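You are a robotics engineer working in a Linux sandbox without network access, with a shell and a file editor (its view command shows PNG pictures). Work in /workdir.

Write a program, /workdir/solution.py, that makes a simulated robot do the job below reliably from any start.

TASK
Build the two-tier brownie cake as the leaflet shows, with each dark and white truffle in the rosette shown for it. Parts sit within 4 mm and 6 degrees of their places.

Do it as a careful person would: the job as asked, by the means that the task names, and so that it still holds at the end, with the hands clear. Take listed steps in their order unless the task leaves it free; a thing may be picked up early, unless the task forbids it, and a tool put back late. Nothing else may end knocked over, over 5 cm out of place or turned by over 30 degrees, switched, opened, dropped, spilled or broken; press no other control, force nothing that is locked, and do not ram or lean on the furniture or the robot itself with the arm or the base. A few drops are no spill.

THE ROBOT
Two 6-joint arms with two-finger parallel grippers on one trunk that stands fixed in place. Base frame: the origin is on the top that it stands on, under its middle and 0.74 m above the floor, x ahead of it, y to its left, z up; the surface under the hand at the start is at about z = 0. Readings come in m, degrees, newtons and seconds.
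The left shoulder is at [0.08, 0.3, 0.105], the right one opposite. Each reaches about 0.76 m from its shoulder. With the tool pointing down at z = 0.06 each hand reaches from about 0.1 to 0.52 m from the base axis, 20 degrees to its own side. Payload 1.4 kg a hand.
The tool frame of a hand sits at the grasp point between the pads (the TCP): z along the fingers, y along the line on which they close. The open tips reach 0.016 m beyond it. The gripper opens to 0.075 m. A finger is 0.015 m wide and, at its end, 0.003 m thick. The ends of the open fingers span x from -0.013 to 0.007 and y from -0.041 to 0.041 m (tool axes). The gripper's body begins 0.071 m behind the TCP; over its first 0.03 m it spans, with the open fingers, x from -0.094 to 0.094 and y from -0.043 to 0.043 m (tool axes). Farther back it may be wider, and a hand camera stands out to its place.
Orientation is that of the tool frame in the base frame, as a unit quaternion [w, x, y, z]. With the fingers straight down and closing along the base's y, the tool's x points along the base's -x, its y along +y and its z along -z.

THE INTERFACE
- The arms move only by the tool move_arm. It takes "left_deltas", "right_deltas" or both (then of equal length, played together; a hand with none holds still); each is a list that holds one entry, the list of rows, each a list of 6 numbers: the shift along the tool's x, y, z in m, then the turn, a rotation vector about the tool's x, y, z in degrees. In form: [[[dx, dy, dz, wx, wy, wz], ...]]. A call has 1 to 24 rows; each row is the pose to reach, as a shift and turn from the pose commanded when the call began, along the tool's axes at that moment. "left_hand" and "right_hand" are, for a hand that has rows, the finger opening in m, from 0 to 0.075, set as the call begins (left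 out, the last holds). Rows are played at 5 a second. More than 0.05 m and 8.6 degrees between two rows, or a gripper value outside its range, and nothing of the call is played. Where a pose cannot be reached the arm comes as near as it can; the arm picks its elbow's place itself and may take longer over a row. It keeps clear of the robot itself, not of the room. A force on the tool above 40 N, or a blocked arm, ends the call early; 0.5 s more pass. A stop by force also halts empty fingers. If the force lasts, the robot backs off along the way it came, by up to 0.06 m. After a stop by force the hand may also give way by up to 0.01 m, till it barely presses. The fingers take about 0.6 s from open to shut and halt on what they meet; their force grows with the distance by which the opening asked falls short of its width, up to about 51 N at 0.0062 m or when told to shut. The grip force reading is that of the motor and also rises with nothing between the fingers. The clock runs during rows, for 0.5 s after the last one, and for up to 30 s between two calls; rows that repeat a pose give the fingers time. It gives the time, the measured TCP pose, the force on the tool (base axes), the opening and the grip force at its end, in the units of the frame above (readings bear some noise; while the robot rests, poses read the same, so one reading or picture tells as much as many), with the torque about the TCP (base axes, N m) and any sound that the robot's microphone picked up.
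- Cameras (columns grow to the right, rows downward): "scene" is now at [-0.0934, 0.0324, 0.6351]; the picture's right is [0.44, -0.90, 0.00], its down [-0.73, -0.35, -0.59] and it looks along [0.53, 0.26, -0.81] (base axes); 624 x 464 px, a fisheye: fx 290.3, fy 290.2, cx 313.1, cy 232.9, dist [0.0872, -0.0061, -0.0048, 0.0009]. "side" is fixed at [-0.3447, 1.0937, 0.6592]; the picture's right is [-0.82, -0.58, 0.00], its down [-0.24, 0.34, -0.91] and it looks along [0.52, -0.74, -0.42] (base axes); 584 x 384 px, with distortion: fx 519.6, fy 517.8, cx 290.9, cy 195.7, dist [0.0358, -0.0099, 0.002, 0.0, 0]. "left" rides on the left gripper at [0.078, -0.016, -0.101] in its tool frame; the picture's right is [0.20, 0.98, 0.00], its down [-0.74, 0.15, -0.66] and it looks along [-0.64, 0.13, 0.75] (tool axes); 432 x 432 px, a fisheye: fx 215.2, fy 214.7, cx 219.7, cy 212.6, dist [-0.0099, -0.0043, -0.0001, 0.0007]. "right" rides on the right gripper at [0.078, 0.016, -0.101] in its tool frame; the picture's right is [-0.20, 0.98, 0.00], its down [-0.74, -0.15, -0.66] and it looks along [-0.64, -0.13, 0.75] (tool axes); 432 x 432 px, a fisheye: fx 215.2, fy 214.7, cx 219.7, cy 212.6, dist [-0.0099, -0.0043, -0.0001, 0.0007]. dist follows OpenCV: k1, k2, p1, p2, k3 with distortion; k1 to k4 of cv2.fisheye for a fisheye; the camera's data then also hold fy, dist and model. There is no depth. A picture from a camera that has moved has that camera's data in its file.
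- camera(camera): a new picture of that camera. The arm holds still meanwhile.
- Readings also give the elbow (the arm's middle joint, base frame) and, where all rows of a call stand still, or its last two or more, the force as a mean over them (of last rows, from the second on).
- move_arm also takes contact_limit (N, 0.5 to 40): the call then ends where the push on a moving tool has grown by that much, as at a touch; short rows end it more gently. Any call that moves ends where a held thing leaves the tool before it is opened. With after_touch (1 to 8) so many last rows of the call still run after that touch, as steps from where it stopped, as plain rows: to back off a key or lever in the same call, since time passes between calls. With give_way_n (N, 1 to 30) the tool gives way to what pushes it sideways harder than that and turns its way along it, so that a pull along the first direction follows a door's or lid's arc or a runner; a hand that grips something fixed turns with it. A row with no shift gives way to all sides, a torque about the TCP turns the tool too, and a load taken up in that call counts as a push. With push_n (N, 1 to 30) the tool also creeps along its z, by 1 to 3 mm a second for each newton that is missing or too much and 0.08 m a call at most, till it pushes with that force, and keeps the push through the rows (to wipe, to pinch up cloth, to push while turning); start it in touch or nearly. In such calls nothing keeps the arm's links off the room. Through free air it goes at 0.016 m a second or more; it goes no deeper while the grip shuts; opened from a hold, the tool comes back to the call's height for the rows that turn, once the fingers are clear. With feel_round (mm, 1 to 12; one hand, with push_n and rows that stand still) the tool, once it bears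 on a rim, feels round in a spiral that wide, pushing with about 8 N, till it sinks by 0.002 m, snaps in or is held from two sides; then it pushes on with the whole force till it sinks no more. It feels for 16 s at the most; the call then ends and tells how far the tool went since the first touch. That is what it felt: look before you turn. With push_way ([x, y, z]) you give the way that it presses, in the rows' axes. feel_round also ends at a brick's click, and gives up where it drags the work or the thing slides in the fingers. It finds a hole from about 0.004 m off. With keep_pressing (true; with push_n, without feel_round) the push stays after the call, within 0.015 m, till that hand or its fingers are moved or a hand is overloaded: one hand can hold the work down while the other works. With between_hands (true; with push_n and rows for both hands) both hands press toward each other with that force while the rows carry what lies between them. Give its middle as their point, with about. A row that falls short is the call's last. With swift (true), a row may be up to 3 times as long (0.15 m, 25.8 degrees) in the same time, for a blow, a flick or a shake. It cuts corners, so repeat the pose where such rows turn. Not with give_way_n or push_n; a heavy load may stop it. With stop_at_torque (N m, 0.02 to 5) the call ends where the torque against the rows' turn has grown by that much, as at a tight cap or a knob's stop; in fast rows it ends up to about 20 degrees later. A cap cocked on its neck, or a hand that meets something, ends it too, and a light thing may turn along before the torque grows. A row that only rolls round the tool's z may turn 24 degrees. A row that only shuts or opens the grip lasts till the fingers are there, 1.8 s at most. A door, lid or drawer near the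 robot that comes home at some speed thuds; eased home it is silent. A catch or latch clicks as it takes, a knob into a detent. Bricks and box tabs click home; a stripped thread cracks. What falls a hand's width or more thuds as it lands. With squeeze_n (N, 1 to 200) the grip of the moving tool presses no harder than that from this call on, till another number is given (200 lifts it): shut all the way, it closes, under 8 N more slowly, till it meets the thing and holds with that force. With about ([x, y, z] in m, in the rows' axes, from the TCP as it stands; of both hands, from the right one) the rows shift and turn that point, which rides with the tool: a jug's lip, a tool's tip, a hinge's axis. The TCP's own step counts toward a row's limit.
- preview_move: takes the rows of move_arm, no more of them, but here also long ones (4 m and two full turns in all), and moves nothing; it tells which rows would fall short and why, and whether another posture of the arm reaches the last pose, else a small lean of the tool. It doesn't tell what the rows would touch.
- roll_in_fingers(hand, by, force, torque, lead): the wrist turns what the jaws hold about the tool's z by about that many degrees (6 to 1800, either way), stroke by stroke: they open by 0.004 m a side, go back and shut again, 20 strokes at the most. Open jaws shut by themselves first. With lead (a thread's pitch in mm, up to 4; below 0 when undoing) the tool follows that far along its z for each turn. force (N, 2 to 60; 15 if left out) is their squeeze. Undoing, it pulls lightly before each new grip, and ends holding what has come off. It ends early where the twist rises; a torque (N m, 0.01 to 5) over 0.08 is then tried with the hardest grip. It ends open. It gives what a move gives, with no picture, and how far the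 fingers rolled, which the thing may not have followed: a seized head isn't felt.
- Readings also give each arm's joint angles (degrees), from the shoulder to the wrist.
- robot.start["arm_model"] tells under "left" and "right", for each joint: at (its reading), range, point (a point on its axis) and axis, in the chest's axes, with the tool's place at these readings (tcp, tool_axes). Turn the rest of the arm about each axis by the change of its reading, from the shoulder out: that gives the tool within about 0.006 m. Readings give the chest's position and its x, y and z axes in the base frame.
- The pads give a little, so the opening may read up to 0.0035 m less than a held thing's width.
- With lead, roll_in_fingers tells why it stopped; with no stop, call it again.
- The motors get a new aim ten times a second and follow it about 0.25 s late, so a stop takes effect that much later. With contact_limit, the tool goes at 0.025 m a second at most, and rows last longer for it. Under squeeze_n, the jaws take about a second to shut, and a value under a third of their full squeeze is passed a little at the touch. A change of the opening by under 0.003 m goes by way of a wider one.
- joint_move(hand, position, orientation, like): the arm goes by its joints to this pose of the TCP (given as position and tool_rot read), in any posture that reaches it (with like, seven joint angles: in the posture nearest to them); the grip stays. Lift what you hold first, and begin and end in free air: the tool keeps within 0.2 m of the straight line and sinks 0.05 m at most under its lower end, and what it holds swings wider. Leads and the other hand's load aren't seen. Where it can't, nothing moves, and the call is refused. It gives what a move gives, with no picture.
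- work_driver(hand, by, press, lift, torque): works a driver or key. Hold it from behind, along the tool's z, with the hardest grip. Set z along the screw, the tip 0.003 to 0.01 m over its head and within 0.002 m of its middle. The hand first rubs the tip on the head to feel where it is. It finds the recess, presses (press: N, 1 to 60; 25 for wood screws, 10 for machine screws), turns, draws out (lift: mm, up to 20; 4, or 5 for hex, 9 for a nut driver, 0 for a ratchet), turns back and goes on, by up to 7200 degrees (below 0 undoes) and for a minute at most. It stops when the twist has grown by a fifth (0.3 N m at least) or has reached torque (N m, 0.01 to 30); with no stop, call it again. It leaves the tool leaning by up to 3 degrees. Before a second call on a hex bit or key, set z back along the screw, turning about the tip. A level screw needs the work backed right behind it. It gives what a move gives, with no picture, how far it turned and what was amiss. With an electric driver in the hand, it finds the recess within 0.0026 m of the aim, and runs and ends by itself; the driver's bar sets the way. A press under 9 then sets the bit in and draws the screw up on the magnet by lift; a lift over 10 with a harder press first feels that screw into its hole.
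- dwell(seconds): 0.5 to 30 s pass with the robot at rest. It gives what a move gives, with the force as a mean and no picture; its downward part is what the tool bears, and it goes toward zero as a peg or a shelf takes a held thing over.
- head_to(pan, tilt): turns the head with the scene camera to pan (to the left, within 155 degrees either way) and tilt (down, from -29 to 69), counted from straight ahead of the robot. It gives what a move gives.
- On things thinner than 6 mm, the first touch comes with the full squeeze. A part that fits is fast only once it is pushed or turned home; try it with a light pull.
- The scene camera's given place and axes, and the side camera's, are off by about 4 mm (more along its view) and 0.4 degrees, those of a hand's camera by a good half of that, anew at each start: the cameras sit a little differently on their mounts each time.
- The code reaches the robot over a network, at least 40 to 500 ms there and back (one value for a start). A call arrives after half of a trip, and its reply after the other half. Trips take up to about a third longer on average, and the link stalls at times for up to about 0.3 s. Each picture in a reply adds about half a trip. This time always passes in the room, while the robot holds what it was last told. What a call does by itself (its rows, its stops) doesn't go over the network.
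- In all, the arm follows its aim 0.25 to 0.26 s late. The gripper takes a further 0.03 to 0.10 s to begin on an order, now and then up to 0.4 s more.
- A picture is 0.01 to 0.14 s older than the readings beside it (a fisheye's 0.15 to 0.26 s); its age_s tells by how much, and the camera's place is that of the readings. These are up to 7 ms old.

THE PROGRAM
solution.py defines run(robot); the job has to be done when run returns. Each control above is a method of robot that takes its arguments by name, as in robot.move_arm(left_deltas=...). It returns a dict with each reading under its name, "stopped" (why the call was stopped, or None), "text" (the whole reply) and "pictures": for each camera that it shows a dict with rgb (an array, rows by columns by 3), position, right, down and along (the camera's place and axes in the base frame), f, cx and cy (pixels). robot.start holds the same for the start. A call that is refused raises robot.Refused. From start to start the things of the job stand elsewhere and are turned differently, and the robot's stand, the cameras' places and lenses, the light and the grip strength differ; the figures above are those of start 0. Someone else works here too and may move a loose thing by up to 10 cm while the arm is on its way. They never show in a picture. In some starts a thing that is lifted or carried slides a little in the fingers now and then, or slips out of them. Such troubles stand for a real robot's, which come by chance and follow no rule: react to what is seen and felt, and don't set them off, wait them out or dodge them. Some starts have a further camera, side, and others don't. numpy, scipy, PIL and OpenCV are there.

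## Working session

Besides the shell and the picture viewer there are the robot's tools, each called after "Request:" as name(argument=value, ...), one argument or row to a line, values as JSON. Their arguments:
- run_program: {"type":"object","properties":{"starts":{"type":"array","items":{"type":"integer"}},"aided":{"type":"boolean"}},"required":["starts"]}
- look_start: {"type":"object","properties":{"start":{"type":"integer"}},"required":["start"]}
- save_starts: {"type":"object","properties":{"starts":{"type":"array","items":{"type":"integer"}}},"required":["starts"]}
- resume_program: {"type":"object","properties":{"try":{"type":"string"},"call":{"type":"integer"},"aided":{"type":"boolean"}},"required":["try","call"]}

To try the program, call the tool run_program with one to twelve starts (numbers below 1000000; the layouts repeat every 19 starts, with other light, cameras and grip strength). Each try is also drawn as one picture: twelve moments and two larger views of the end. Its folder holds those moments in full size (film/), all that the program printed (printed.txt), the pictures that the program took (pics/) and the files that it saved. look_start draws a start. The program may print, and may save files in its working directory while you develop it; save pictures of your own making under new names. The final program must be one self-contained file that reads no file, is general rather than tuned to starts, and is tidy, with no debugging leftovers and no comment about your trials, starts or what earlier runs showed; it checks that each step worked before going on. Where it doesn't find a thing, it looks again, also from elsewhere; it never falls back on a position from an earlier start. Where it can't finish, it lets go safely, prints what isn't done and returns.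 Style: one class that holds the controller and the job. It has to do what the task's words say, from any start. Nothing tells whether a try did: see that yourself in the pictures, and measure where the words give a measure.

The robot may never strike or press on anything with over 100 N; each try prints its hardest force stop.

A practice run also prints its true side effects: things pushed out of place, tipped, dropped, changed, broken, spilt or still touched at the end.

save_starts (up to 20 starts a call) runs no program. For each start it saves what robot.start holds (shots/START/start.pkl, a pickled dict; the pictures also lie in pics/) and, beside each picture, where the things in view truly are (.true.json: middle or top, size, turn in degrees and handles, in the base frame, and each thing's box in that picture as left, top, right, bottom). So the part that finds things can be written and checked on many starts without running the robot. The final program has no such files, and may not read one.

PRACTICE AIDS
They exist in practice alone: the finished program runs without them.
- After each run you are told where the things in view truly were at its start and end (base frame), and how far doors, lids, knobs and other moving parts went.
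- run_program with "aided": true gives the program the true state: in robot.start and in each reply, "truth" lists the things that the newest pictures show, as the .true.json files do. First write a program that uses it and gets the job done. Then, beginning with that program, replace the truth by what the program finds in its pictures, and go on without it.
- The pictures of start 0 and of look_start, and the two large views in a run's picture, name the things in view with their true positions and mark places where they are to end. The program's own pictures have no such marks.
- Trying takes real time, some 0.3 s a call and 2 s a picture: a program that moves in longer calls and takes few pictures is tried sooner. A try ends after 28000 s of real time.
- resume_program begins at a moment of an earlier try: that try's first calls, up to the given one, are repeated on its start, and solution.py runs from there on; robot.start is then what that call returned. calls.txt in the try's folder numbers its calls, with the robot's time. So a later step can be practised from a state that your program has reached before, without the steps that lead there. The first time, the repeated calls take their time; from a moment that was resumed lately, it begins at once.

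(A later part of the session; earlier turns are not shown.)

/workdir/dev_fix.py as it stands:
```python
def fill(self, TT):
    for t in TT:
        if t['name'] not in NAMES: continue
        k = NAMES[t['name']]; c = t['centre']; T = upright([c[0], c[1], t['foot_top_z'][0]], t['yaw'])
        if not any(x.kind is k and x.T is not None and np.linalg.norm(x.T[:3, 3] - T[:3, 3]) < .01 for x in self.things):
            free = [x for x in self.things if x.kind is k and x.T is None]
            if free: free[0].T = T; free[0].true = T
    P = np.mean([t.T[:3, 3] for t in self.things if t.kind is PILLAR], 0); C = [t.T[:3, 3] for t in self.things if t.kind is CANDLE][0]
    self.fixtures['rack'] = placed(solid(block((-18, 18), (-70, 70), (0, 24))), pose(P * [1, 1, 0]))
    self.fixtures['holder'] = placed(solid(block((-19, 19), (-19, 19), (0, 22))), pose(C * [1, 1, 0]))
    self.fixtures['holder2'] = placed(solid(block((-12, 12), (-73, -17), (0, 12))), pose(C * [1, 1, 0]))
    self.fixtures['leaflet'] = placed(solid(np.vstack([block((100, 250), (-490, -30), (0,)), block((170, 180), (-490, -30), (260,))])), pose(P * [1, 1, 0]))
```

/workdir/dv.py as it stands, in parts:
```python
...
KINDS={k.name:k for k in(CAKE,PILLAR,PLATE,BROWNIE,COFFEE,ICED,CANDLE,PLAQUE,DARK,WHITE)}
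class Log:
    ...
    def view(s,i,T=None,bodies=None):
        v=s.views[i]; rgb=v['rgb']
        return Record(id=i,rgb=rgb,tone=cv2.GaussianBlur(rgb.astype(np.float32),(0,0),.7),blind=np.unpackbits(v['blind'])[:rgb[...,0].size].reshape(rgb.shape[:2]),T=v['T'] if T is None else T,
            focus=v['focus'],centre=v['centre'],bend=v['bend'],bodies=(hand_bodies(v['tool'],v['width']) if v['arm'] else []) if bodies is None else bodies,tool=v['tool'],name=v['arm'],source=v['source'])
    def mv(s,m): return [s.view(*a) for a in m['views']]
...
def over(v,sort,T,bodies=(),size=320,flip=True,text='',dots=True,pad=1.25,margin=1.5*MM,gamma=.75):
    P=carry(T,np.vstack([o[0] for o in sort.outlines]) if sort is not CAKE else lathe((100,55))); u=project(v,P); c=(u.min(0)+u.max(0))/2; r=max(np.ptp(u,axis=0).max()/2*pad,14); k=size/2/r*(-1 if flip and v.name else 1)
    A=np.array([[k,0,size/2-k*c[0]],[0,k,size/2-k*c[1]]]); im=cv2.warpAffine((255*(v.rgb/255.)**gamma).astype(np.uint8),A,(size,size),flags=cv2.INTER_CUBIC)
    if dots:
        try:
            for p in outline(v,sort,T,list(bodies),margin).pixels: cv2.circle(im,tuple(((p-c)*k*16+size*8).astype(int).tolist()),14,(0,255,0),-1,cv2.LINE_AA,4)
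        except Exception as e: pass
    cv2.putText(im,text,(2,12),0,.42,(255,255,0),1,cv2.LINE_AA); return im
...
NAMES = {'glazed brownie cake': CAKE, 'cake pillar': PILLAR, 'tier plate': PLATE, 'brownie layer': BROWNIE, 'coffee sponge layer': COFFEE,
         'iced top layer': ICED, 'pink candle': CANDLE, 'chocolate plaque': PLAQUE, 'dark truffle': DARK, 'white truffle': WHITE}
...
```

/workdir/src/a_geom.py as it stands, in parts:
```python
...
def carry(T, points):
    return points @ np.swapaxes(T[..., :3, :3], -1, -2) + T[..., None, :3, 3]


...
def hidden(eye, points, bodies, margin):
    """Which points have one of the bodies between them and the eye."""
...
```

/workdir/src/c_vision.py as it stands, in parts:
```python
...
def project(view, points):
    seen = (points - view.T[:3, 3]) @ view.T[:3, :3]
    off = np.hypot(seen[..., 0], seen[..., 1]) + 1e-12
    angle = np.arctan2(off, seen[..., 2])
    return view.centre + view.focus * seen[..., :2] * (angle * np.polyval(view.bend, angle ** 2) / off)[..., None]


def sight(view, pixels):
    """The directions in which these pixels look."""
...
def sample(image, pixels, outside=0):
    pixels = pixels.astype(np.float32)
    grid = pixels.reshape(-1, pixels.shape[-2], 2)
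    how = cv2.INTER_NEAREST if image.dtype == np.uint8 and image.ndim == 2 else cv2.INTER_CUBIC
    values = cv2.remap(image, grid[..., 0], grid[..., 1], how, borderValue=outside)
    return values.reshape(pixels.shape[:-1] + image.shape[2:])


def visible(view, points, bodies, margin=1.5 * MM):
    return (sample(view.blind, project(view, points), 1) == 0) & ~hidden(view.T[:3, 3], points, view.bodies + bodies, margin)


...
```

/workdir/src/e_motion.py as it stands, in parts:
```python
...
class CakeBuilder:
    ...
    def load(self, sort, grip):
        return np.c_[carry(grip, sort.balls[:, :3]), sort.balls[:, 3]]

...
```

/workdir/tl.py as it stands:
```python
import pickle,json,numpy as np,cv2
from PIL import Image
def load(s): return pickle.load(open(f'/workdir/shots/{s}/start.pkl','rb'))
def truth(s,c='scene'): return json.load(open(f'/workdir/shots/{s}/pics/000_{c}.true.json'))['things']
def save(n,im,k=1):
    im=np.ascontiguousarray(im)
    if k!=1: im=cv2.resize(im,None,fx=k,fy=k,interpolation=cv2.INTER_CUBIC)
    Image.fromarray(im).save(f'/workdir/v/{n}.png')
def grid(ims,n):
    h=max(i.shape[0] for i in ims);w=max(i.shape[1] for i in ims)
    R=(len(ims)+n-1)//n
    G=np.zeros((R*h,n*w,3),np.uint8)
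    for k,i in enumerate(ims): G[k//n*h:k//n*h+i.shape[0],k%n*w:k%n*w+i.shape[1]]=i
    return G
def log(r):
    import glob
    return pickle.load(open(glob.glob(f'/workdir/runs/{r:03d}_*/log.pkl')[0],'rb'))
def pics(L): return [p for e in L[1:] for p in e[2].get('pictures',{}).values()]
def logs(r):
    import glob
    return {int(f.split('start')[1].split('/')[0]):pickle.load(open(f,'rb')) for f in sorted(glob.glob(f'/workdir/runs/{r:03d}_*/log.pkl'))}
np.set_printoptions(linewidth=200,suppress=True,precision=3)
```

```bash
cd /workdir; awk -F'[[ ]' '$2>=72 && $2<=119' runs/013_start0/printed.txt | sed -E 's/ +/ /g' | cut -c1-120 | grep -v "see cake"; cat > t8.py <<'E'
from dv import *
for st,a,b in ((6,322,351),(9,304,327)):
    L=Log(13,st)
    for c in L.calls:
        if a<=c['n']<=b:
            t=[t for t in c['reply'].get('truth',[]) if t['name']=='chocolate plaque']; T=c['arms'][1]['tool']
            if t: print(st,c['n'],c['control'][:4],'tool',(T[:3,3]*1e3).round(0),'rel',((t[0]['centre']-T[:3,3])*1e3).round(0),t[0]['tilt'],t[0]['yaw'],c['reply'].get('right_grip_width'),c['reply'].get('right_grip_force'))
E
python t8.py
```

```text
[72 170s] load [-1.28 0.14 -1.81 -0.31 0.44 0.11] score 0.84 share 0.52 w 13.9 TRUE [ 3. -6. -2.] tilt 1
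[74 172s] load [ 3.6 -0.45 -3.8 -0.05 4.15 0.04] score 0.87 share 0.53 w 13.9 TRUE [ 5. -7. -2.] tilt 2
[74 172s] hover [-6.48 1.38 43.36]
[74 172s] lu [ 8.42 -2.57 0. -2.76 -5.77 0.17] h 10.9 [-0. -2.84 4.98 -5.64 0. -2. ]
[75 175s] lu [ 1.25 -0.8 0. -0.04 -0.48 1.75] h 9.2 [-0. 2.43 0. -0.29 0. 0. ]
[76 176s] lu [ 0.47 -0.24 0. 0.13 -0.25 1.76] h 5.3 [-0. 1.39 0. -0.1 0. 0. ]
[77 178s] lu [ 0.46 -0.22 0. 0.14 -0.24 1.76] h 6.8 [ 0. 1.75 0. -0.1 0. 0. ]
[78 179s] lu [ 0.54 -0.27 0. 0.14 -0.23 1.76] h 6.7 [ 0. 1.74 0. -0.12 0. 0. ]
[79 181s] lu [ 0.62 -0.31 0. 0.14 -0.23 1.76] h 6.7 [-0. 1.74 0. -0.14 0. 0. ]
[81 185s] sunk [ 6.37 -2.69 35.97]
[81 185s] blocked [ 6.37 -2.69 35.97]
[83 187s] load [-1.18 1.08 -0.61 -0.94 0.05 0.3 ] score 0.93 share 0.46 w 13.9 TRUE [ 1. -7. 0.] tilt 2
[83 187s] hover [ 4.88 -1.55 36.92]
[83 187s] lu [-4.03 1.03 0. 0.02 2.6 -0.1 ] h 4.4 [ 0. 2.9 -1.71 2.15 0. 1.25]
[84 189s] lu [-0.74 0.63 0. -0.79 0.85 -1.56] h 5.8 [0. 1.43 0. 0.19 0. 0. ]
[85 190s] lu [-0.94 0.77 0. -0.83 0.77 -1.56] h 6.5 [-0. 1.59 0. 0.23 0. 0. ]
[86 192s] lu [-0.96 0.78 0. -0.83 0.76 -1.56] h 7.8 [-0. 1.92 0. 0.24 0. 0. ]
[87 194s] lu [-1.03 0.82 0. -0.86 0.73 -1.56] h 8.1 [-0. 1.98 0. 0.25 0. 0. ]
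[88 195s] lu [-0.31 0.38 0. -0.92 0.61 -1.56] h 9.0 [-0. 2.25 0. 0.09 0. -0.12]
[90 199s] sunk [ 0.79 0.06 30.28]
[91 201s] down [ 0.65 -0.21 24.46]
[92 203s] down [ 0.75 -0.23 19.31]
[93 205s] down [ 0.56 -0.54 15.52]
[94 207s] down [ 1. -0.63 14.35]
[95 209s] down [ 0.62 -0.57 13.37]
[95 209s] blocked [ 0.62 -0.57 13.37]
[97 211s] load [-3.73 1.17 0.66 -0.98 -2.04 0.27] score 0.97 share 0.52 w 13.9 TRUE [ 0. -7. -0.] tilt 5
[97 211s] hover [ 0.58 0.89 36.96]
[97 211s] lu [ 1.81 -1.41 0. -0.09 0.21 -0.22] h 4.5 [ 0. 1.83 -0.53 0. 0. 0.32]
[98 213s] lu [ 0.78 -0.55 0. -0.08 0.12 -0.43] h 5.7 [ 0. 1.73 -0.22 0. 0. 0.09]
[99 215s] lu [ 0.03 -0.06 0. -0.13 -0.01 -0.49] h 7.1 [-0. 1.79 0. 0. 0. 0. ]
[100 217s] sunk [ 1.73 -0.24 31.43]
[101 219s] down [ 1.5 -0.66 23.25]
[102 221s] down [ 1.59 -0.4 16.38]
[103 223s] down [ 1.83 -0.74 14.45]
[104 225s] down [ 1.4 -0.62 13.31]
[104 225s] blocked [ 1.4 -0.62 13.31]
[106 228s] load [-0.78 0.46 0.04 -0.49 -0.08 0.16] score 0.90 share 0.53 w 13.9 TRUE [ 2. -7. -0.] tilt 5
[106 228s] hover [-3.62 1.07 39.82]
[106 228s] lu [ 4.28 -0.59 0. -1.32 -4.24 0. ] h 7.3 [-0. -2.33 3.68 -3.72 0. -1.62]
[107 230s] lu [ 0.79 -0.44 0. 0.64 0.05 1.58] h 5.7 [-0. 1.49 0. -0.17 0. 0. ]
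[108 232s] lu [-0.03 -0.07 0. 0.72 0.2 1.59] h 6.3 [0. 1.61 0. 0. 0. 0. ]
[109 234s] sunk [-2.39 1.3 28.29]
[110 236s] down [-1.7 0.6 20.42]
[111 238s] down [-1.97 0.84 12.8 ]
[112 240s] down [-2.16 1.18 5.41]
[113 242s] down [-2.17 1.26 -0.65]
[114 244s] down [-2.39 1.4 -1.38]
[114 244s] seat [-2.39 1.4 -1.38]
[119 250s] CHECK pillar [-0.91 0.09 0.95 0.19 -0.08 -0.04] score 1.00 TRUE [-2. -6. 0.] tilt 0
[119 250s] === pillar left pitch 16.0 cost 0.7 [-10.55 23.22 72.27 67.58 88.94 3.1 ]
6 322 came tool [ 273. -345.   79.] rel [ 12.   1. -57.] 0 -90.0 None None
6 323 move tool [ 274. -351.   70.] rel [ 11.   7. -48.] 0 -90.0 0.0555 0.1
6 324 came tool [ 274. -351.   70.] rel [ 11.   7. -48.] 0 -90.0 None None
6 325 move tool [ 274. -351.   42.] rel [ 11.   7. -20.] 0 -90.0 0.0287 0.1
6 326 move tool [ 274. -351.   35.] rel [ 11.   7. -13.] 0 -90.0 0.0313 0.1
6 327 move tool [ 275. -351.   38.] rel [ 10.   7. -16.] 0 -90.0 0.0265 0.2
6 328 move tool [ 274. -351.   37.] rel [ 11.   7. -15.] 0 -90.0 0.0265 0.1
6 329 move tool [ 278. -352.   37.] rel [  6.   8. -15.] 1 -90.0 0.0041 59.0
6 330 move tool [ 279. -352.   57.] rel [  6.   8. -15.] 1 -90.0 0.0045 12.4
6 331 move tool [ 279. -352.   84.] rel [  6.   8. -15.] 1 -91.0 0.0045 12.7
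6 332 move tool [ 312. -158.  179.] rel [  9.   8. -13.] 12 -91.0 0.0045 13.2
6 333 move tool [157.  64. 122.] rel [  8.   8. -13.] 0 -95.0 0.0045 12.7
6 334 move tool [157.  65. 123.] rel [  8.   7. -14.] 0 -95.0 0.0045 12.8
6 335 came tool [157.  65. 123.] rel [  8.   7. -14.] 0 -95.0 None None
6 336 move tool [158.  66. 103.] rel [  8.   7. -13.] 0 -95.0 0.0045 12.3
6 337 came tool [158.  66. 103.] rel [  8.   7. -13.] 0 -95.0 None None
6 338 move tool [157.  64.  93.] rel [  8.   8. -13.] 1 -95.0 0.0045 13.0
6 339 move tool [157.  65.  93.] rel [  8.   7. -13.] 1 -95.0 0.0045 12.9
6 340 move tool [157.  65.  93.] rel [  8.   7. -13.] 1 -95.0 0.0045 12.9
6 341 move tool [157.  65.  93.] rel [  8.   7. -13.] 1 -95.0 0.0045 12.5
6 342 move tool [157.  65.  93.] rel [  8.   7. -13.] 1 -95.0 0.0045 12.7
6 343 move tool [157.  65.  93.] rel [  8.   7. -13.] 1 -95.0 0.0045 12.2
6 344 move tool [157.  65.  87.] rel [  8.   7. -13.] 1 -95.0 0.0045 13.2
6 345 move tool [157.  65.  83.] rel [  8.   7. -13.] 1 -95.0 0.0045 13.0
6 346 move tool [157.  65.  83.] rel [  8.   7. -13.] 1 -95.0 0.0045 12.4
6 347 move tool [157.  65.  83.] rel [  8.   7. -13.] 0 -95.0 0.0045 12.9
6 348 move tool [157.  65.  83.] rel [  8.   7. -13.] 0 -95.0 0.0187 0.0
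6 349 move tool [157.  65.  94.] rel [  8.   7. -24.] 0 -95.0 0.0187 0.1
6 350 move tool [157.  66. 115.] rel [  8.   6. -45.] 0 -95.0 0.0187 0.1
6 351 came tool [157.  66. 115.] rel [  8.   6. -45.] 0 -95.0 None None
9 304 move tool [ 385. -444.   81.] rel [ -0.   0. -59.] 0 -90.0 0.0745 0.0
9 305 came tool [ 385. -444.   81.] rel [ -0.   0. -59.] 0 -90.0 None None
9 306 move tool [ 384. -445.   66.] rel [  1.   1. -44.] 0 -90.0 0.0557 0.0
9 307 came tool [ 384. -445.   66.] rel [  1.   1. -44.] 0 -90.0 None None
9 308 move tool [ 380. -447.   43.] rel [  5.   3. -21.] 0 -90.0 0.0272 0.0
9 309 move tool [ 382. -447.   37.] rel [  3.   3. -15.] 0 -90.0 0.0272 0.1
9 310 move tool [ 385. -448.   37.] rel [ -1.   4. -15.] 1 -91.0 0.0045 12.8
9 311 move tool [ 386. -448.   55.] rel [ -1.   3. -15.] 1 -91.0 0.0047 14.1
9 312 move tool [ 386. -448.   81.] rel [ -1.   3. -15.] 1 -91.0 0.0047 13.8
9 313 move tool [ 316. -123.  176.] rel [  1.   7. -22.] 14 -88.0 0.0046 13.9
9 314 move tool [243. -50. 121.] rel [ -3.   3. -23.] 2 -90.0 0.0046 13.8
9 315 came tool [243. -50. 121.] rel [ -3.   3. -23.] 2 -90.0 None None
9 316 move tool [246. -51. 101.] rel [ -1.   3. -23.] 2 -90.0 0.0046 13.3
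9 317 came tool [246. -51. 101.] rel [ -1.   3. -23.] 2 -90.0 None None
9 318 move tool [246. -51. 100.] rel [ -2.   3. -23.] 1 -91.0 0.0046 13.7
9 319 move tool [246. -51. 100.] rel [ -2.   3. -23.] 1 -91.0 0.0046 13.8
9 320 move tool [246. -51.  99.] rel [ -2.   3. -23.] 1 -91.0 0.0046 13.7
9 321 move tool [246. -51.  99.] rel [ -2.   3. -23.] 1 -91.0 0.0046 13.3
9 322 move tool [246. -51.  99.] rel [ -2.   3. -23.] 1 -91.0 0.0046 14.0
9 323 move tool [246. -51.  99.] rel [ -2.   3. -23.] 1 -91.0 0.0046 13.8
9 324 move tool [246. -51.  93.] rel [ -2.   2. -23.] 1 -91.0 0.0046 13.5
9 325 move tool [245. -51.  93.] rel [ -2.   2. -23.] 0 -90.0 0.0046 14.6
9 326 move tool [245. -51.  93.] rel [ -1.   2. -23.] 0 -90.0 0.0046 13.5
9 327 move tool [245. -51.  99.] rel [ -1.   3. -23.] 1 -90.0 0.0046 13.3
```

```bash
cd /workdir; cat > t8.py <<'E'
from dv import *
# held thing relative to tool (tool axes), for every carry
for st in (0,6,9):
    L=Log(13,st); last=None; out=[]
    for c in L.calls:
        for k,h in enumerate(('left','right')):
            f=c['reply'].get(h+'_grip_force')
            if f is None: continue
            T=c['arms'][k]['tool']; tt=[t for t in c['reply'].get('truth',[]) if t['name'] in NAMES and t['name']!='glazed brownie cake']
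            if f>4 and tt:
                t=min(tt,key=lambda t:np.linalg.norm(t['centre']-T[:3,3]))
                if np.linalg.norm(t['centre']-T[:3,3])<.04:
                    r=(t['centre']-T[:3,3])*1e3
                    if last is None or c['n']-last[0]>4 or np.abs(r-last[1]).max()>3.5: print(st,c['n'],'NEW' if last is None or c['n']-last[0]>4 else '   ',t['name'][:10],r.round(0),'tool',(r@T[:3,:3]).round(0),t['tilt'],'z%.0f'%(T[2,3]*1e3))
                    last=c['n'],r
E
python t8.py | grep -v "tier pl"; sed -n '/=== pillar/,+6p' runs/013_start0/printed.txt | sed -n 8,14p | cut -c1-120
```

```text
0 36 NEW cake pilla [  2.  -4. -20.] tool [ 7. -4. 19.] 0 z72
0 67 NEW cake pilla [  3.   4. -22.] tool [ 1. -2. 22.] 1 z74
0 70     cake pilla [ 11.  -7. -21.] tool [-2. -5. 23.] 7 z191
0 127 NEW cake pilla [  3.  -6. -26.] tool [ 6. -7. 26.] 1 z78
0 130     cake pilla [  3. -12. -25.] tool [ 4. -7. 27.] 13 z205
0 131     cake pilla [ -2.  -9. -27.] tool [ 4. -7. 27.] 1 z150
0 180 NEW white truf [  1.  -6. -14.] tool [ 5. -5. 13.] 0 z25
0 209 NEW dark truff [ -1.  -7. -14.] tool [-2. -6. 14.] 0 z25
0 258 NEW dark truff [ -2.  -8. -13.] tool [-2. -7. 14.] 0 z24
0 285 NEW white truf [  2.  -8. -17.] tool [ 6. -8. 16.] 0 z28
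0 288     white truf [ -2.  -2. -18.] tool [10. -0. 15.] 0 z118
0 291     white truf [  3.  -4. -20.] tool [10. -5. 17.] 1 z90
0 313 NEW dark truff [ -1.  -7. -15.] tool [ 7. -6. 13.] 0 z26
0 341 NEW chocolate  [ -3.  -4. -15.] tool [ 8.  3. 14.] 0 z37
0 344     chocolate  [ -0.  -0. -16.] tool [ 6.  2. 14.] 8 z179
0 464 NEW brownie la [  0.  -1. -12.] tool [ 5. -0. 11.] 0 z22
0 467     brownie la [  3.  -7. -11.] tool [-1. -4. 12.] 12 z257
6 34 NEW cake pilla [ 10.   3. -24.] tool [-6. -5. 25.] 0 z76
6 37     cake pilla [  9.  -2. -23.] tool [-2.  6. 24.] 6 z175
6 65 NEW cake pilla [  9.   0. -25.] tool [ 0.  9. 26.] 0 z77
6 97 NEW cake pilla [  9.   2. -26.] tool [-5.  3. 27.] 1 z78
6 100     cake pilla [  9.  -3. -26.] tool [ 1.  7. 27.] 7 z186
6 146 NEW white truf [  8.   0. -14.] tool [-4. -6. 15.] 0 z25
6 170 NEW dark truff [  9.   0. -15.] tool [-5. -4. 16.] 0 z26
6 197 NEW white truf [ 12.  -0. -15.] tool [-7. -1. 18.] 0 z26
6 200     white truf [ 10.   4. -15.] tool [-4. -5. 17.] 6 z155
6 228 NEW dark truff [  7.   1. -13.] tool [-4.  5. 13.] 0 z24
6 259 NEW white truf [  8.   1. -15.] tool [-6. -3. 16.] 0 z26
6 262     white truf [  8.   6. -13.] tool [ 1. -7. 15.] 18 z229
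6 263     white truf [  6.   2. -14.] tool [ 2. -7. 14.] 0 z111
6 299 NEW dark truff [  4.   3. -15.] tool [ 9. -5. 12.] 0 z26
6 302     dark truff [ 10.   7. -13.] tool [ 1. -7. 16.] 11 z132
6 329 NEW chocolate  [  6.   8. -15.] tool [-5. -6. 16.] 1 z37
6 332     chocolate  [  9.   8. -13.] tool [-5. -6. 16.] 12 z179
6 400 NEW brownie la [  7.  -2. -12.] tool [ 3.  6. 12.] 0 z22
6 403     brownie la [ 13.   9. -10.] tool [ 1.  6. 18.] 27 z227
6 404     brownie la [11. -4. -7.] tool [ 0.  6. 12.] 22 z307
6 437 NEW coffee spo [  8.   2. -13.] tool [-2.  1. 16.] 0 z23
6 440     coffee spo [ 11.   5. -11.] tool [-2. -2. 16.] 14 z246
6 467 NEW iced top l [  9.   1. -10.] tool [-4.  1. 13.] 0 z23
6 470     iced top l [  9.   5. -10.] tool [-4. -3. 13.] 3 z211
6 496 NEW pink candl [  8.   6. -19.] tool [ 2. -4. 21.] 1 z58
9 32 NEW cake pilla [  1.  -1. -23.] tool [ 5.  1. 23.] 0 z75
9 59 NEW cake pilla [  1.  -1. -24.] tool [ 2.  1. 24.] 1 z76
9 90 NEW cake pilla [  5.  -0. -26.] tool [ 3.  1. 26.] 1 z78
9 93     cake pilla [ -1.  -2. -27.] tool [ 6. -2. 26.] 1 z155
9 122 NEW white truf [ -2.   0. -15.] tool [ 5. -2. 14.] 0 z26
9 170 NEW dark truff [  0.  -1. -15.] tool [ 2. -1. 14.] 0 z26
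9 199 NEW white truf [  1.   1. -14.] tool [ 3.  0. 14.] 0 z25
9 226 NEW dark truff [  4.   1. -14.] tool [ 0.  0. 15.] 0 z25
9 253 NEW white truf [ -1.   0. -15.] tool [ 3.  0. 15.] 0 z26
9 282 NEW dark truff [  3.   1. -16.] tool [ 3.  1. 16.] 0 z27
9 285     dark truff [  4.   7. -14.] tool [ 2.  2. 16.] 13 z172
9 310 NEW chocolate  [ -1.   4. -15.] tool [-4.  1. 15.] 1 z37
9 313     chocolate  [  1.   7. -22.] tool [-3.  2. 23.] 14 z176
9 314     chocolate  [ -3.   3. -23.] tool [-3.  3. 23.] 2 z121
[57 133s] === pillar left pitch 16.0 cost 2.3 [-15.21  29.52  62.47  78.81 101.44  57.69]
[60 142s] see pillar [ 0.07 -0.08 -0.1   0.   -0.15  0.01] score 0.95 share 0.56 chi 0
[62 144s] see pillar [-0.17  0.91  0.03 -0.81  0.43  0.01] score 0.80 share 0.49 chi 2
[66 154s] at grasp [-0.62 -0.26 -4.09 -0.24  0.46  0.07]
[67 156s] width 14.0
[72 170s] load [-1.28  0.14 -1.81 -0.31  0.44  0.11] score 0.84 share 0.52 w 13.9 TRUE [ 3. -6. -2.] tilt 1
[72 170s] see cake [-0.21 -0.3   0.05 -0.09 -0.04  0.03] score 0.91 share 0.85 chi 2
```

```bash
cd /workdir; cat > t8.py <<'E'
from dv import *
ims=[]
for st,ids,kind in ((0,(60,62,72,74),'pillar'),(6,(322,324,335,337),'plaque')):
    L=Log(13,st)
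    for i in ids:
        m=[m for m in L.matches if m['views'][0][0]==i and m['kind']==kind][-1]; v=L.mv(m)[-1]
        ims.append(over(v,KINDS[kind],m['T'],m['bodies'],380,text='%d %s s%.2f h%.2f w%.1f'%(v.id,m['kind'][:7],m['score'],m['share'],m['swell']),margin=m['margin'],pad=1.7))
save('m',grid(ims,4))
E
python t8.py
```

```text
(no output)
```

View /workdir/v/m.png

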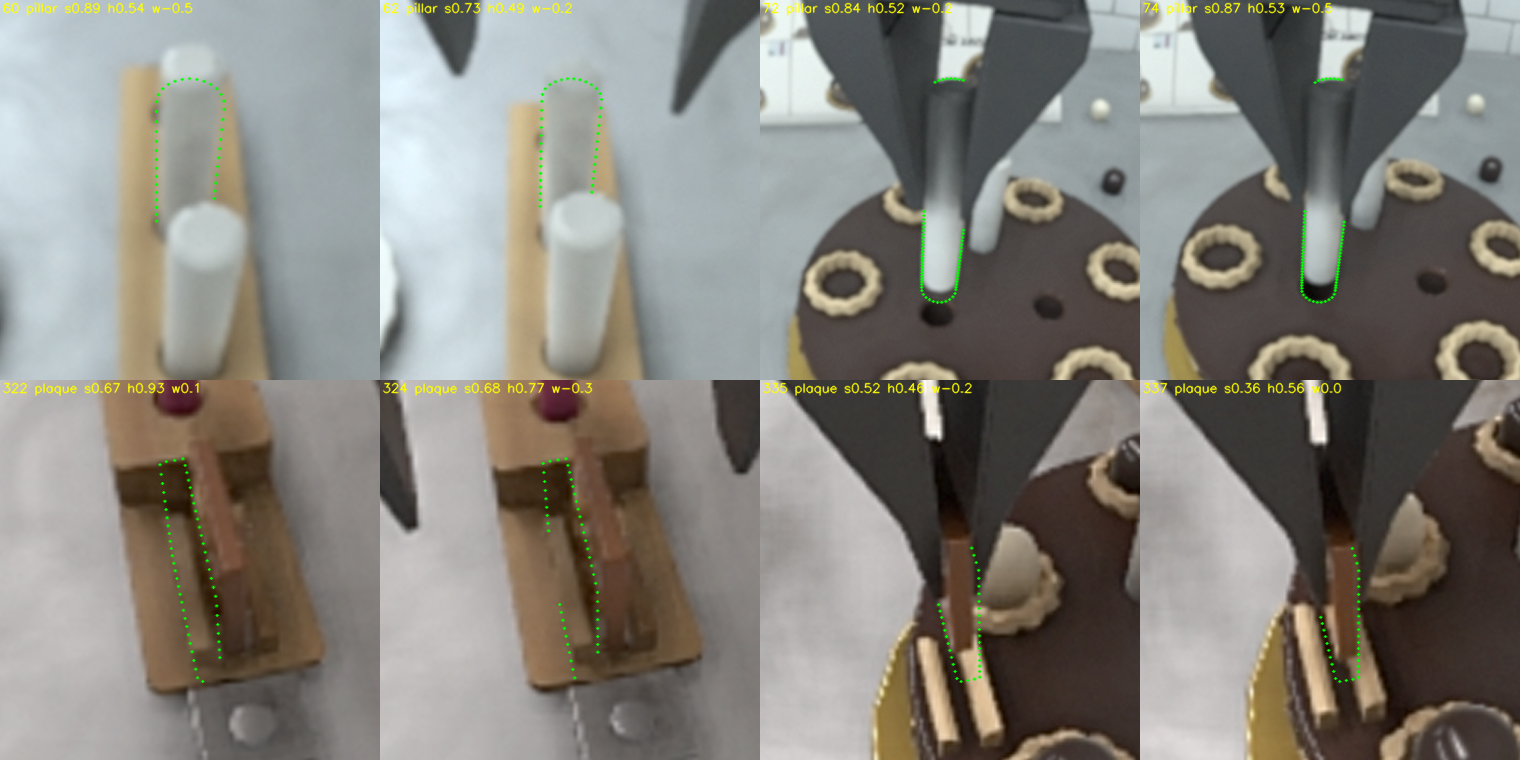

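Request:
save_starts(
  starts=[19,20,21,22,23,24,25,26,27,28,29,30,31,32,33,34,35,36,37,38],
)

```text
shots/19: start.pkl, pics/000_scene.true.json, pics/000_right.true.json, pics/000_left.true.json, pics/000_side.true.json
shots/20: start.pkl, pics/000_scene.true.json, pics/000_right.true.json, pics/000_left.true.json, pics/000_side.true.json
shots/21: start.pkl, pics/000_scene.true.json, pics/000_right.true.json, pics/000_left.true.json, pics/000_side.true.json
shots/22: start.pkl, pics/000_scene.true.json, pics/000_right.true.json, pics/000_left.true.json, pics/000_side.true.json
shots/23: start.pkl, pics/000_scene.true.json, pics/000_right.true.json, pics/000_left.true.json, pics/000_side.true.json
shots/24: start.pkl, pics/000_scene.true.json, pics/000_right.true.json, pics/000_left.true.json, pics/000_side.true.json
shots/25: start.pkl, pics/000_scene.true.json, pics/000_right.true.json, pics/000_left.true.json, pics/000_side.true.json
shots/26: start.pkl, pics/000_scene.true.json, pics/000_right.true.json, pics/000_left.true.json, pics/000_side.true.json
shots/27: start.pkl, pics/000_scene.true.json, pics/000_right.true.json, pics/000_left.true.json, pics/000_side.true.json
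shots/28: start.pkl, pics/000_scene.true.json, pics/000_right.true.json, pics/000_left.true.json, pics/000_side.true.json
shots/29: start.pkl, pics/000_scene.true.json, pics/000_right.true.json, pics/000_left.true.json, pics/000_side.true.json
shots/30: start.pkl, pics/000_scene.true.json, pics/000_right.true.json, pics/000_left.true.json, pics/000_side.true.json
shots/31: start.pkl, pics/000_scene.true.json, pics/000_right.true.json, pics/000_left.true.json, pics/000_side.true.json
shots/32: start.pkl, pics/000_scene.true.json, pics/000_right.true.json, pics/000_left.true.json, pics/000_side.true.json
shots/33: start.pkl, pics/000_scene.true.json, pics/000_right.true.json, pics/000_left.true.json, pics/000_side.true.json
shots/34: start.pkl, pics/000_scene.true.json, pics/000_right.true.json, pics/000_left.true.json, pics/000_side.true.json
shots/35: start.pkl, pics/000_scene.true.json, pics/000_right.true.json, pics/000_left.true.json, pics/000_side.true.json
shots/36: start.pkl, pics/000_scene.true.json, pics/000_right.true.json, pics/000_left.true.json, pics/000_side.true.json
shots/37: start.pkl, pics/000_scene.true.json, pics/000_right.true.json, pics/000_left.true.json, pics/000_side.true.json
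shots/38: start.pkl, pics/000_scene.true.json, pics/000_right.true.json, pics/000_left.true.json, pics/000_side.true.json
```

```bash
cd /workdir; cat > t8.py <<'E'
from dv import *
ims=[]
for s in range(19,39):
    S=tl.load(s); p=S['pictures']; ims.append(cv2.resize(p['scene']['rgb'][60:420,140:600],None,fx=.66,fy=.66,interpolation=cv2.INTER_AREA))
    if s<24: print(s,{k:(v['rgb'].shape[:2],v['f'],v['cx'],v['model'],v['dist'].round(3).tolist()) for k,v in p.items() if k in('scene','left')},'side' in p)
save('m',grid(ims,5))
E
python t8.py
```

```text
19 {'scene': ((464, 624), 290.3, 313.1, 'fisheye', [0.087, -0.006, -0.005, 0.001]), 'left': ((432, 432), 215.2, 219.7, 'fisheye', [-0.01, -0.004, -0.0, 0.001])} True
20 {'scene': ((464, 624), 290.3, 313.1, 'fisheye', [0.087, -0.006, -0.005, 0.001]), 'left': ((432, 432), 215.2, 219.7, 'fisheye', [-0.01, -0.004, -0.0, 0.001])} True
21 {'scene': ((464, 624), 290.3, 313.1, 'fisheye', [0.087, -0.006, -0.005, 0.001]), 'left': ((432, 432), 215.2, 219.7, 'fisheye', [-0.01, -0.004, -0.0, 0.001])} True
22 {'scene': ((464, 624), 290.3, 313.1, 'fisheye', [0.087, -0.006, -0.005, 0.001]), 'left': ((432, 432), 215.2, 219.7, 'fisheye', [-0.01, -0.004, -0.0, 0.001])} True
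23 {'scene': ((464, 624), 290.3, 313.1, 'fisheye', [0.087, -0.006, -0.005, 0.001]), 'left': ((432, 432), 215.2, 219.7, 'fisheye', [-0.01, -0.004, -0.0, 0.001])} True
```

View /workdir/v/m.png

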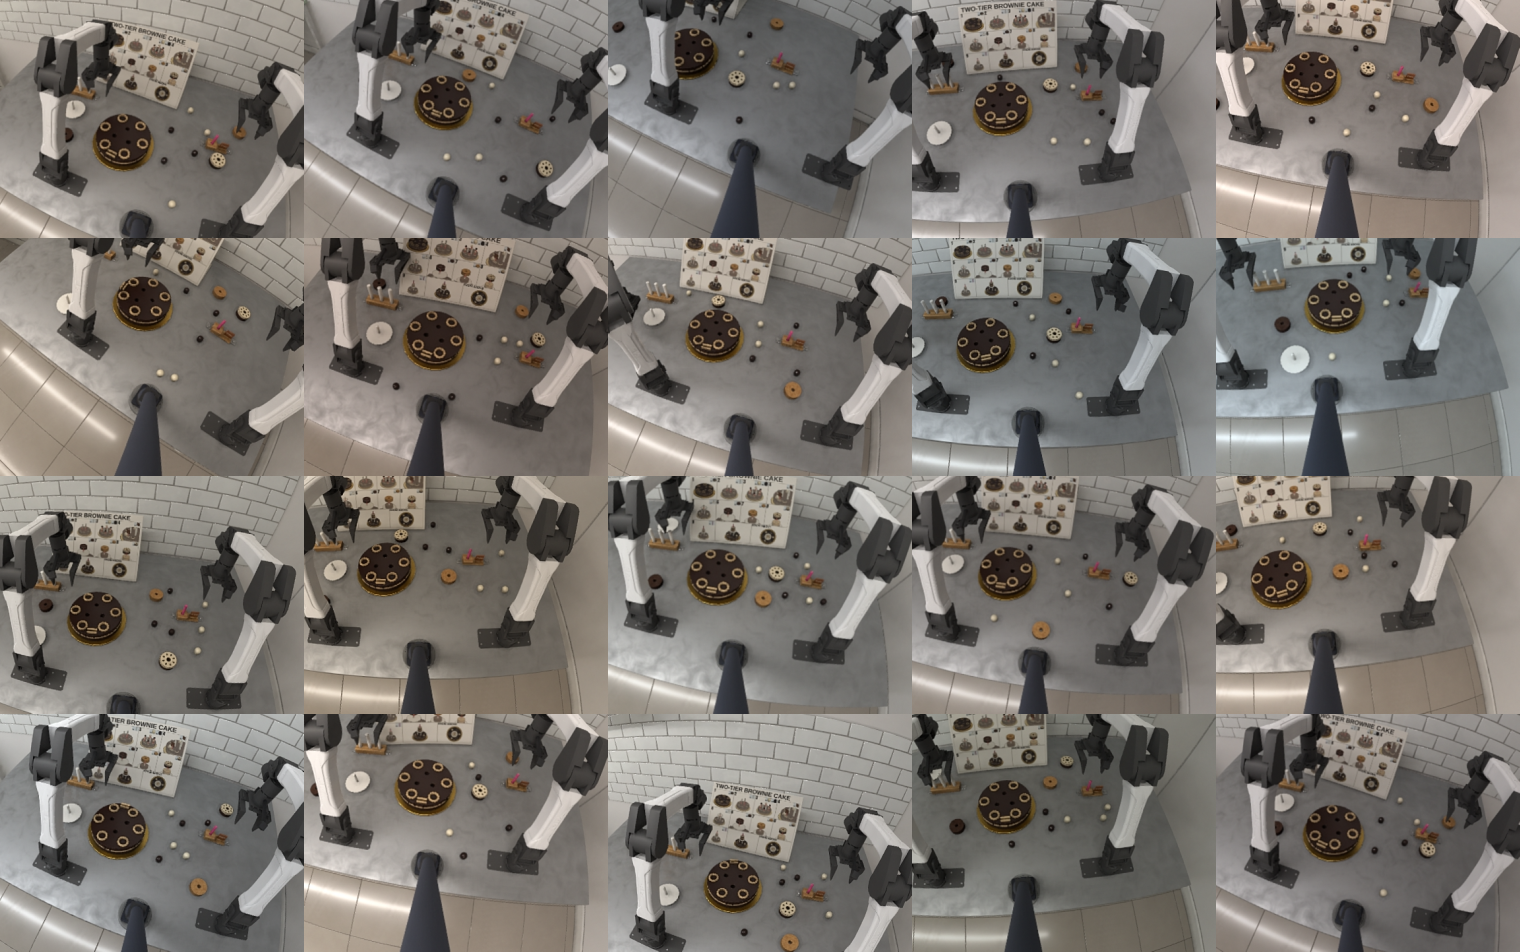

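```bash
cd /workdir; cat > t10.py <<'E'
from dv import *
def table_grey(v):
    g=np.array(list(product(np.arange(.05,.56,.02),np.arange(-.5,.6,.02),[0]))); ok=visible(v,g,[])
    c=sample(v.tone,project(v,g[ok])); s=(c.max(1)-c.min(1))/(c.mean(1)+1); L=c.mean(1)
    k=(L>np.percentile(L,30))&(L<np.percentile(L,85)); return np.median(c[k],0)
def inner(v,sort,T,bodies,er):
    m=np.zeros(v.blind.shape,np.uint8); u=project(v,carry(T,sort.outlines[0][0])); cv2.fillConvexPoly(m,cv2.convexHull(u.astype(np.int32)),1)
    m=cv2.erode(m,np.ones((er,er)))&(1-v.blind); y,x=np.nonzero(m)
    if not len(x): return np.zeros((0,3))
    d=sight(v,np.c_[x,y].astype(float)); P=v.T[:3,3]+d*np.linalg.norm(T[:3,3]+T[:3,2]*sort.height/2-v.T[:3,3])
    k=~hidden(v.T[:3,3],P,v.bodies+list(bodies),.003); return v.tone[y[k],x[k]]
if __name__=='__main__':
  D={}
  for r,st in((9,0),(9,12),(9,14),(10,0),(10,6),(10,9),(13,0),(13,6),(13,9)):
    L=Log(r,st); G={}
    for m in L.matches:
        if m['kind']=='cake' or m['score']<.8: continue
        v=L.mv(m)[-1]; g=table_grey(v); G.setdefault(v.name,[]).append(g); c=inner(v,KINDS[m['kind']],m['T'],m['bodies'],5 if v.name else 2)
        if len(c)>3: D.setdefault((m['kind'],'held' if m['pivot'] is not None else 'hand' if v.name else 'scene'),[]).append((c/g)[np.random.randint(len(c),size=60)])
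    print(r,st,{k:(np.percentile(np.mean(g,1),[0,50,100]).round().tolist(),np.std(np.log(np.array(g)[:,0]/np.array(g)[:,2])).round(3).item()) for k,g in G.items()})
  for k in sorted(D):
    c=np.vstack(D[k]); L=c.mean(1); f=np.c_[L,(c[:,0]-c[:,1])/(L+.15),(c[:,1]-c[:,2])/(L+.15)]
    print('%-28s'%' '.join(k),len(D[k]),' | '.join(' '.join('%5.2f'%x for x in np.percentile(a,[5,25,50,75,95])) for a in f.T))
E
python t10.py
```

```text
9 0 {'right': ([102.0, 118.0, 138.0], 0.013000000268220901), 'left': ([130.0, 145.0, 161.0], 0.03799999877810478)}
9 12 {'right': ([102.0, 111.0, 120.0], 0.0)}
9 14 {'right': ([122.0, 122.0, 122.0], 0.0)}
10 0 {None: ([115.0, 115.0, 115.0], 0.0010000000474974513), 'left': ([122.0, 134.0, 205.0], 0.013000000268220901)}
10 6 {None: ([109.0, 109.0, 109.0], 0.0010000000474974513), 'left': ([120.0, 137.0, 190.0], 0.01600000075995922), 'right': ([106.0, 115.0, 134.0], 0.019999999552965164)}
10 9 {None: ([120.0, 120.0, 120.0], 0.0), 'left': ([121.0, 139.0, 157.0], 0.01899999938905239), 'right': ([112.0, 129.0, 141.0], 0.010999999940395355)}
13 0 {None: ([115.0, 116.0, 117.0], 0.0020000000949949026), 'left': ([117.0, 130.0, 226.0], 0.014000000432133675), 'right': ([106.0, 120.0, 156.0], 0.03400000184774399)}
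13 6 {None: ([109.0, 110.0, 110.0], 0.004000000189989805), 'left': ([104.0, 137.0, 188.0], 0.05700000002980232), 'right': ([99.0, 126.0, 165.0], 0.023000000044703484)}
13 9 {None: ([120.0, 120.0, 120.0], 0.0), 'left': ([122.0, 136.0, 170.0], 0.01600000075995922), 'right': ([101.0, 126.0, 163.0], 0.01600000075995922)}
brownie layer hand           10  0.08  0.24  0.27  0.34  0.39 |  0.15  0.20  0.22  0.23  0.26 |  0.02  0.05  0.07  0.09  0.11
brownie layer held           1  0.22  0.25  0.28  0.31  0.34 |  0.18  0.20  0.24  0.27  0.30 |  0.07  0.08  0.10  0.11  0.12
brownie layer scene          22  0.14  0.33  0.37  0.40  0.62 |  0.04  0.18  0.25  0.27  0.29 |  0.01  0.08  0.10  0.11  0.13
candle hand                  7  0.34  0.51  0.56  0.66  0.94 |  0.44  0.74  0.78  0.80  0.83 | -0.33 -0.30 -0.28 -0.25 -0.03
candle held                  2  0.36  0.48  0.52  0.56  0.60 |  0.59  0.71  0.74  0.76  0.77 | -0.30 -0.29 -0.27 -0.26 -0.20
candle scene                 18  0.61  0.72  0.80  0.87  0.99 |  0.31  0.43  0.55  0.65  0.71 | -0.28 -0.20 -0.14  0.03  0.27
coffee sponge layer hand     8  0.40  0.58  0.74  0.90  1.01 |  0.27  0.28  0.30  0.31  0.33 |  0.29  0.30  0.32  0.33  0.34
coffee sponge layer held     2  0.26  0.37  0.43  0.53  0.60 |  0.25  0.27  0.28  0.28  0.31 |  0.27  0.28  0.30  0.31  0.32
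coffee sponge layer scene    20  0.52  0.62  0.86  0.89  0.95 |  0.12  0.22  0.27  0.29  0.31 |  0.12  0.23  0.30  0.31  0.33
dark truffle hand            61  0.16  0.22  0.26  0.30  0.56 |  0.02  0.06  0.10  0.13  0.17 | -0.02  0.00  0.02  0.03  0.05
dark truffle held            20  0.09  0.15  0.18  0.25  0.55 |  0.03  0.09  0.16  0.21  0.28 | -0.02  0.01  0.04  0.09  0.20
dark truffle scene           52  0.19  0.28  0.37  0.50  0.64 |  0.01  0.03  0.06  0.10  0.14 | -0.01  0.00  0.02  0.03  0.05
iced top layer hand          4  0.19  0.87  1.18  1.28  1.48 |  0.06  0.06  0.07  0.08  0.19 |  0.11  0.12  0.13  0.14  0.17
iced top layer scene         18  0.28  0.85  1.14  1.30  1.41 |  0.05  0.06  0.07  0.09  0.16 |  0.08  0.12  0.13  0.14  0.17
pillar hand                  72  0.58  0.90  1.27  1.41  1.53 | -0.01  0.00  0.01  0.04  0.18 | -0.00  0.01  0.02  0.05  0.16
pillar held                  51  0.84  1.23  1.37  1.46  1.55 | -0.01  0.00  0.00  0.01  0.02 | -0.00  0.00  0.01  0.01  0.02
pillar scene                 3  0.69  0.86  0.97  1.12  1.35 |  0.00  0.02  0.05  0.13  0.23 |  0.01  0.03  0.06  0.14  0.28
plaque hand                  13  0.27  0.37  0.44  0.50  0.63 |  0.23  0.32  0.34  0.37  0.41 |  0.15  0.18  0.21  0.23  0.27
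plaque held                  8  0.21  0.28  0.31  0.38  0.57 |  0.24  0.33  0.36  0.39  0.42 |  0.18  0.21  0.24  0.27  0.29
plaque scene                 16  0.38  0.46  0.53  0.58  0.67 |  0.20  0.29  0.34  0.37  0.44 |  0.10  0.18  0.22  0.29  0.34
tier plate hand              23  0.87  1.31  1.46  1.67  1.80 | -0.03 -0.01  0.00  0.01  0.02 | -0.02 -0.01  0.00  0.02  0.03
tier plate held              7  1.30  1.50  1.62  1.68  1.73 |  0.00  0.01  0.01  0.01  0.01 |  0.02  0.02  0.02  0.02  0.03
tier plate scene             20  1.28  1.54  1.65  1.74  1.81 | -0.01 -0.00  0.00  0.01  0.01 |  0.00  0.01  0.01  0.02  0.03
white truffle hand           54  0.67  0.97  1.24  1.42  1.62 |  0.02  0.03  0.04  0.04  0.06 |  0.07  0.09  0.10  0.11  0.12
white truffle held           18  0.42  0.59  0.73  0.87  1.35 |  0.02  0.04  0.05  0.06  0.08 |  0.08  0.10  0.11  0.12  0.14
white truffle scene          10  0.71  0.85  1.13  1.43  1.65 |  0.01  0.02  0.03  0.04  0.04 |  0.03  0.06  0.08  0.09  0.10
```

```bash
cd /workdir; cat > t8.py <<'E'
from dv import *
ims=[]
for st,i in ((0,380),(6,366)):
    L=Log(13,st); v=L.views[i]; V=L.view(i); c=np.array([t for t in v['truth'] if t['name']=='tier plate'][0]['centre']); u=project(V,c[None])[0]
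    x,y=u.astype(int)+[0,-8]; print(x,y,np.linalg.norm(c-V.T[:3,3])); ims.append(cv2.resize(V.rgb[y-42:y+42,x-42:x+42],None,fx=6,fy=6,interpolation=cv2.INTER_CUBIC))
# leaflet step with plate
L=Log(13,0); ims.append(cv2.resize(L.view(380).rgb[90:290,0:200],(504,504),interpolation=cv2.INTER_CUBIC)[::-1,::-1])
save('m',grid(ims,3))
E
python t8.py; cat t4.py
```

```text
283 204 0.30404810646356717
275 202 0.31799443596787225
from dv import *
from scipy.optimize import least_squares
def fitshape(data,mk,p0,sig,name,doubt=spread([8,8,8],[.2,.2,1])):
    # data: list of (view,T,bodies); alternate edge finding and joint LS over shape and positions
    p=np.array(p0,float); Ts=[d[1] for d in data]
    for it in range(6):
        K=mk(p); E=[]
        for i,(v,_,B) in enumerate(data):
            m=match([v],K,Ts[i],doubt,B,reach=8 if it==0 else 0); Ts[i]=m.T; l=outline(v,K,m.T,B,1.5*MM); d,s=nearest_edges(v,l,4 if it<3 else 2); E.append((l.pixels+d[:,None]*l.across,l.across,((s-.08)/.3).clip(0,1),l.pixels))
        def res(x):
            K=mk(x[:len(p)]); r=[(x[:len(p)]-p0)/sig]
            for i,(v,_,B) in enumerate(data):
                T=pose(x[len(p)+3*i:][:3]*MM)@Ts[i]; eye=carry(inverse(T),v.T[None,:3,3])[0]; U=[];N=[]
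                for c,_ in K.outlines:
                    P,M=convex_outline(c,eye,.3/v.focus[0]); P=carry(T,P); u=project(v,P); t=unit(np.roll(u,-1,0)-np.roll(u,1,0)); n=t[:,::-1]*[-1,1]; n*=np.sign(((u-u.mean(0))*n).sum(1))[:,None]; U.append(u);N.append(n)
                U=np.vstack(U);N=np.vstack(N); e,a,w,o=E[i]; j=(np.linalg.norm(o[:,None]-U,axis=-1)+3*(1-a@N.T)).argmin(1); r.append(((e-U[j])*N[j]).sum(1)*w/.4); r.append(x[len(p)+3*i:][:3]/10)
            return np.concatenate(r)
        s=least_squares(res,np.r_[p,np.zeros(3*len(data))],loss='cauchy',diff_step=None,x_scale=1,max_nfev=8,jac=lambda x:np.array([(res(x+.05*e)-res(x-.05*e))/.1 for e in np.eye(len(x))]).T); p=s.x[:len(p)]
        Ts=[pose(s.x[len(p)+3*i:][:3]*MM)@T for i,T in enumerate(Ts)]
    print(name,p,'z',[round(T[2,3]*1e3,1) for T in Ts]); return [over(v,mk(p),T,B,300) for (v,_,B),T in zip(data,Ts)]
def get(runs,names):
    D=[]
    for r,st in runs:
        L=Log(r,st); D+=[(L.mv(m)[0],m['T'],m['bodies']) for m in L.matches if m['kind'] in names and L.mv(m)[0].name]
    return D
K=lambda *o:Record(outlines=[(c,0) for c in o])
def tru(p):
    z0,n,f,H,fz=p; a=np.linspace(0,np.pi/2,9); b=np.linspace(0,np.pi/2,4)
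    return K(lathe(*[(12-f+f*np.sin(t),fz-fz*np.cos(t)) for t in b],*[(12*np.cos(t)**(2/n),z0+(H-z0)*np.sin(t)**(2/n)) for t in a]))
if __name__=='__main__':
    R=[(9,0),(9,12),(9,14)]
    ims=fitshape(get(R,['dark truffle','white truffle']),tru,[11,2.1,1,22.5,1],np.array([4,.5,2,.3,2]),'truffle')
    ims+=fitshape(get(R[:1],['coffee sponge layer','brownie layer']),lambda p:K(lathe((29.5,0),(29.5,p[0])),lathe((29.5,p[0])),lathe((p[1],p[0]))),[20,6],np.array([1,1]),'layer')
    save('m',grid(ims,6))
```

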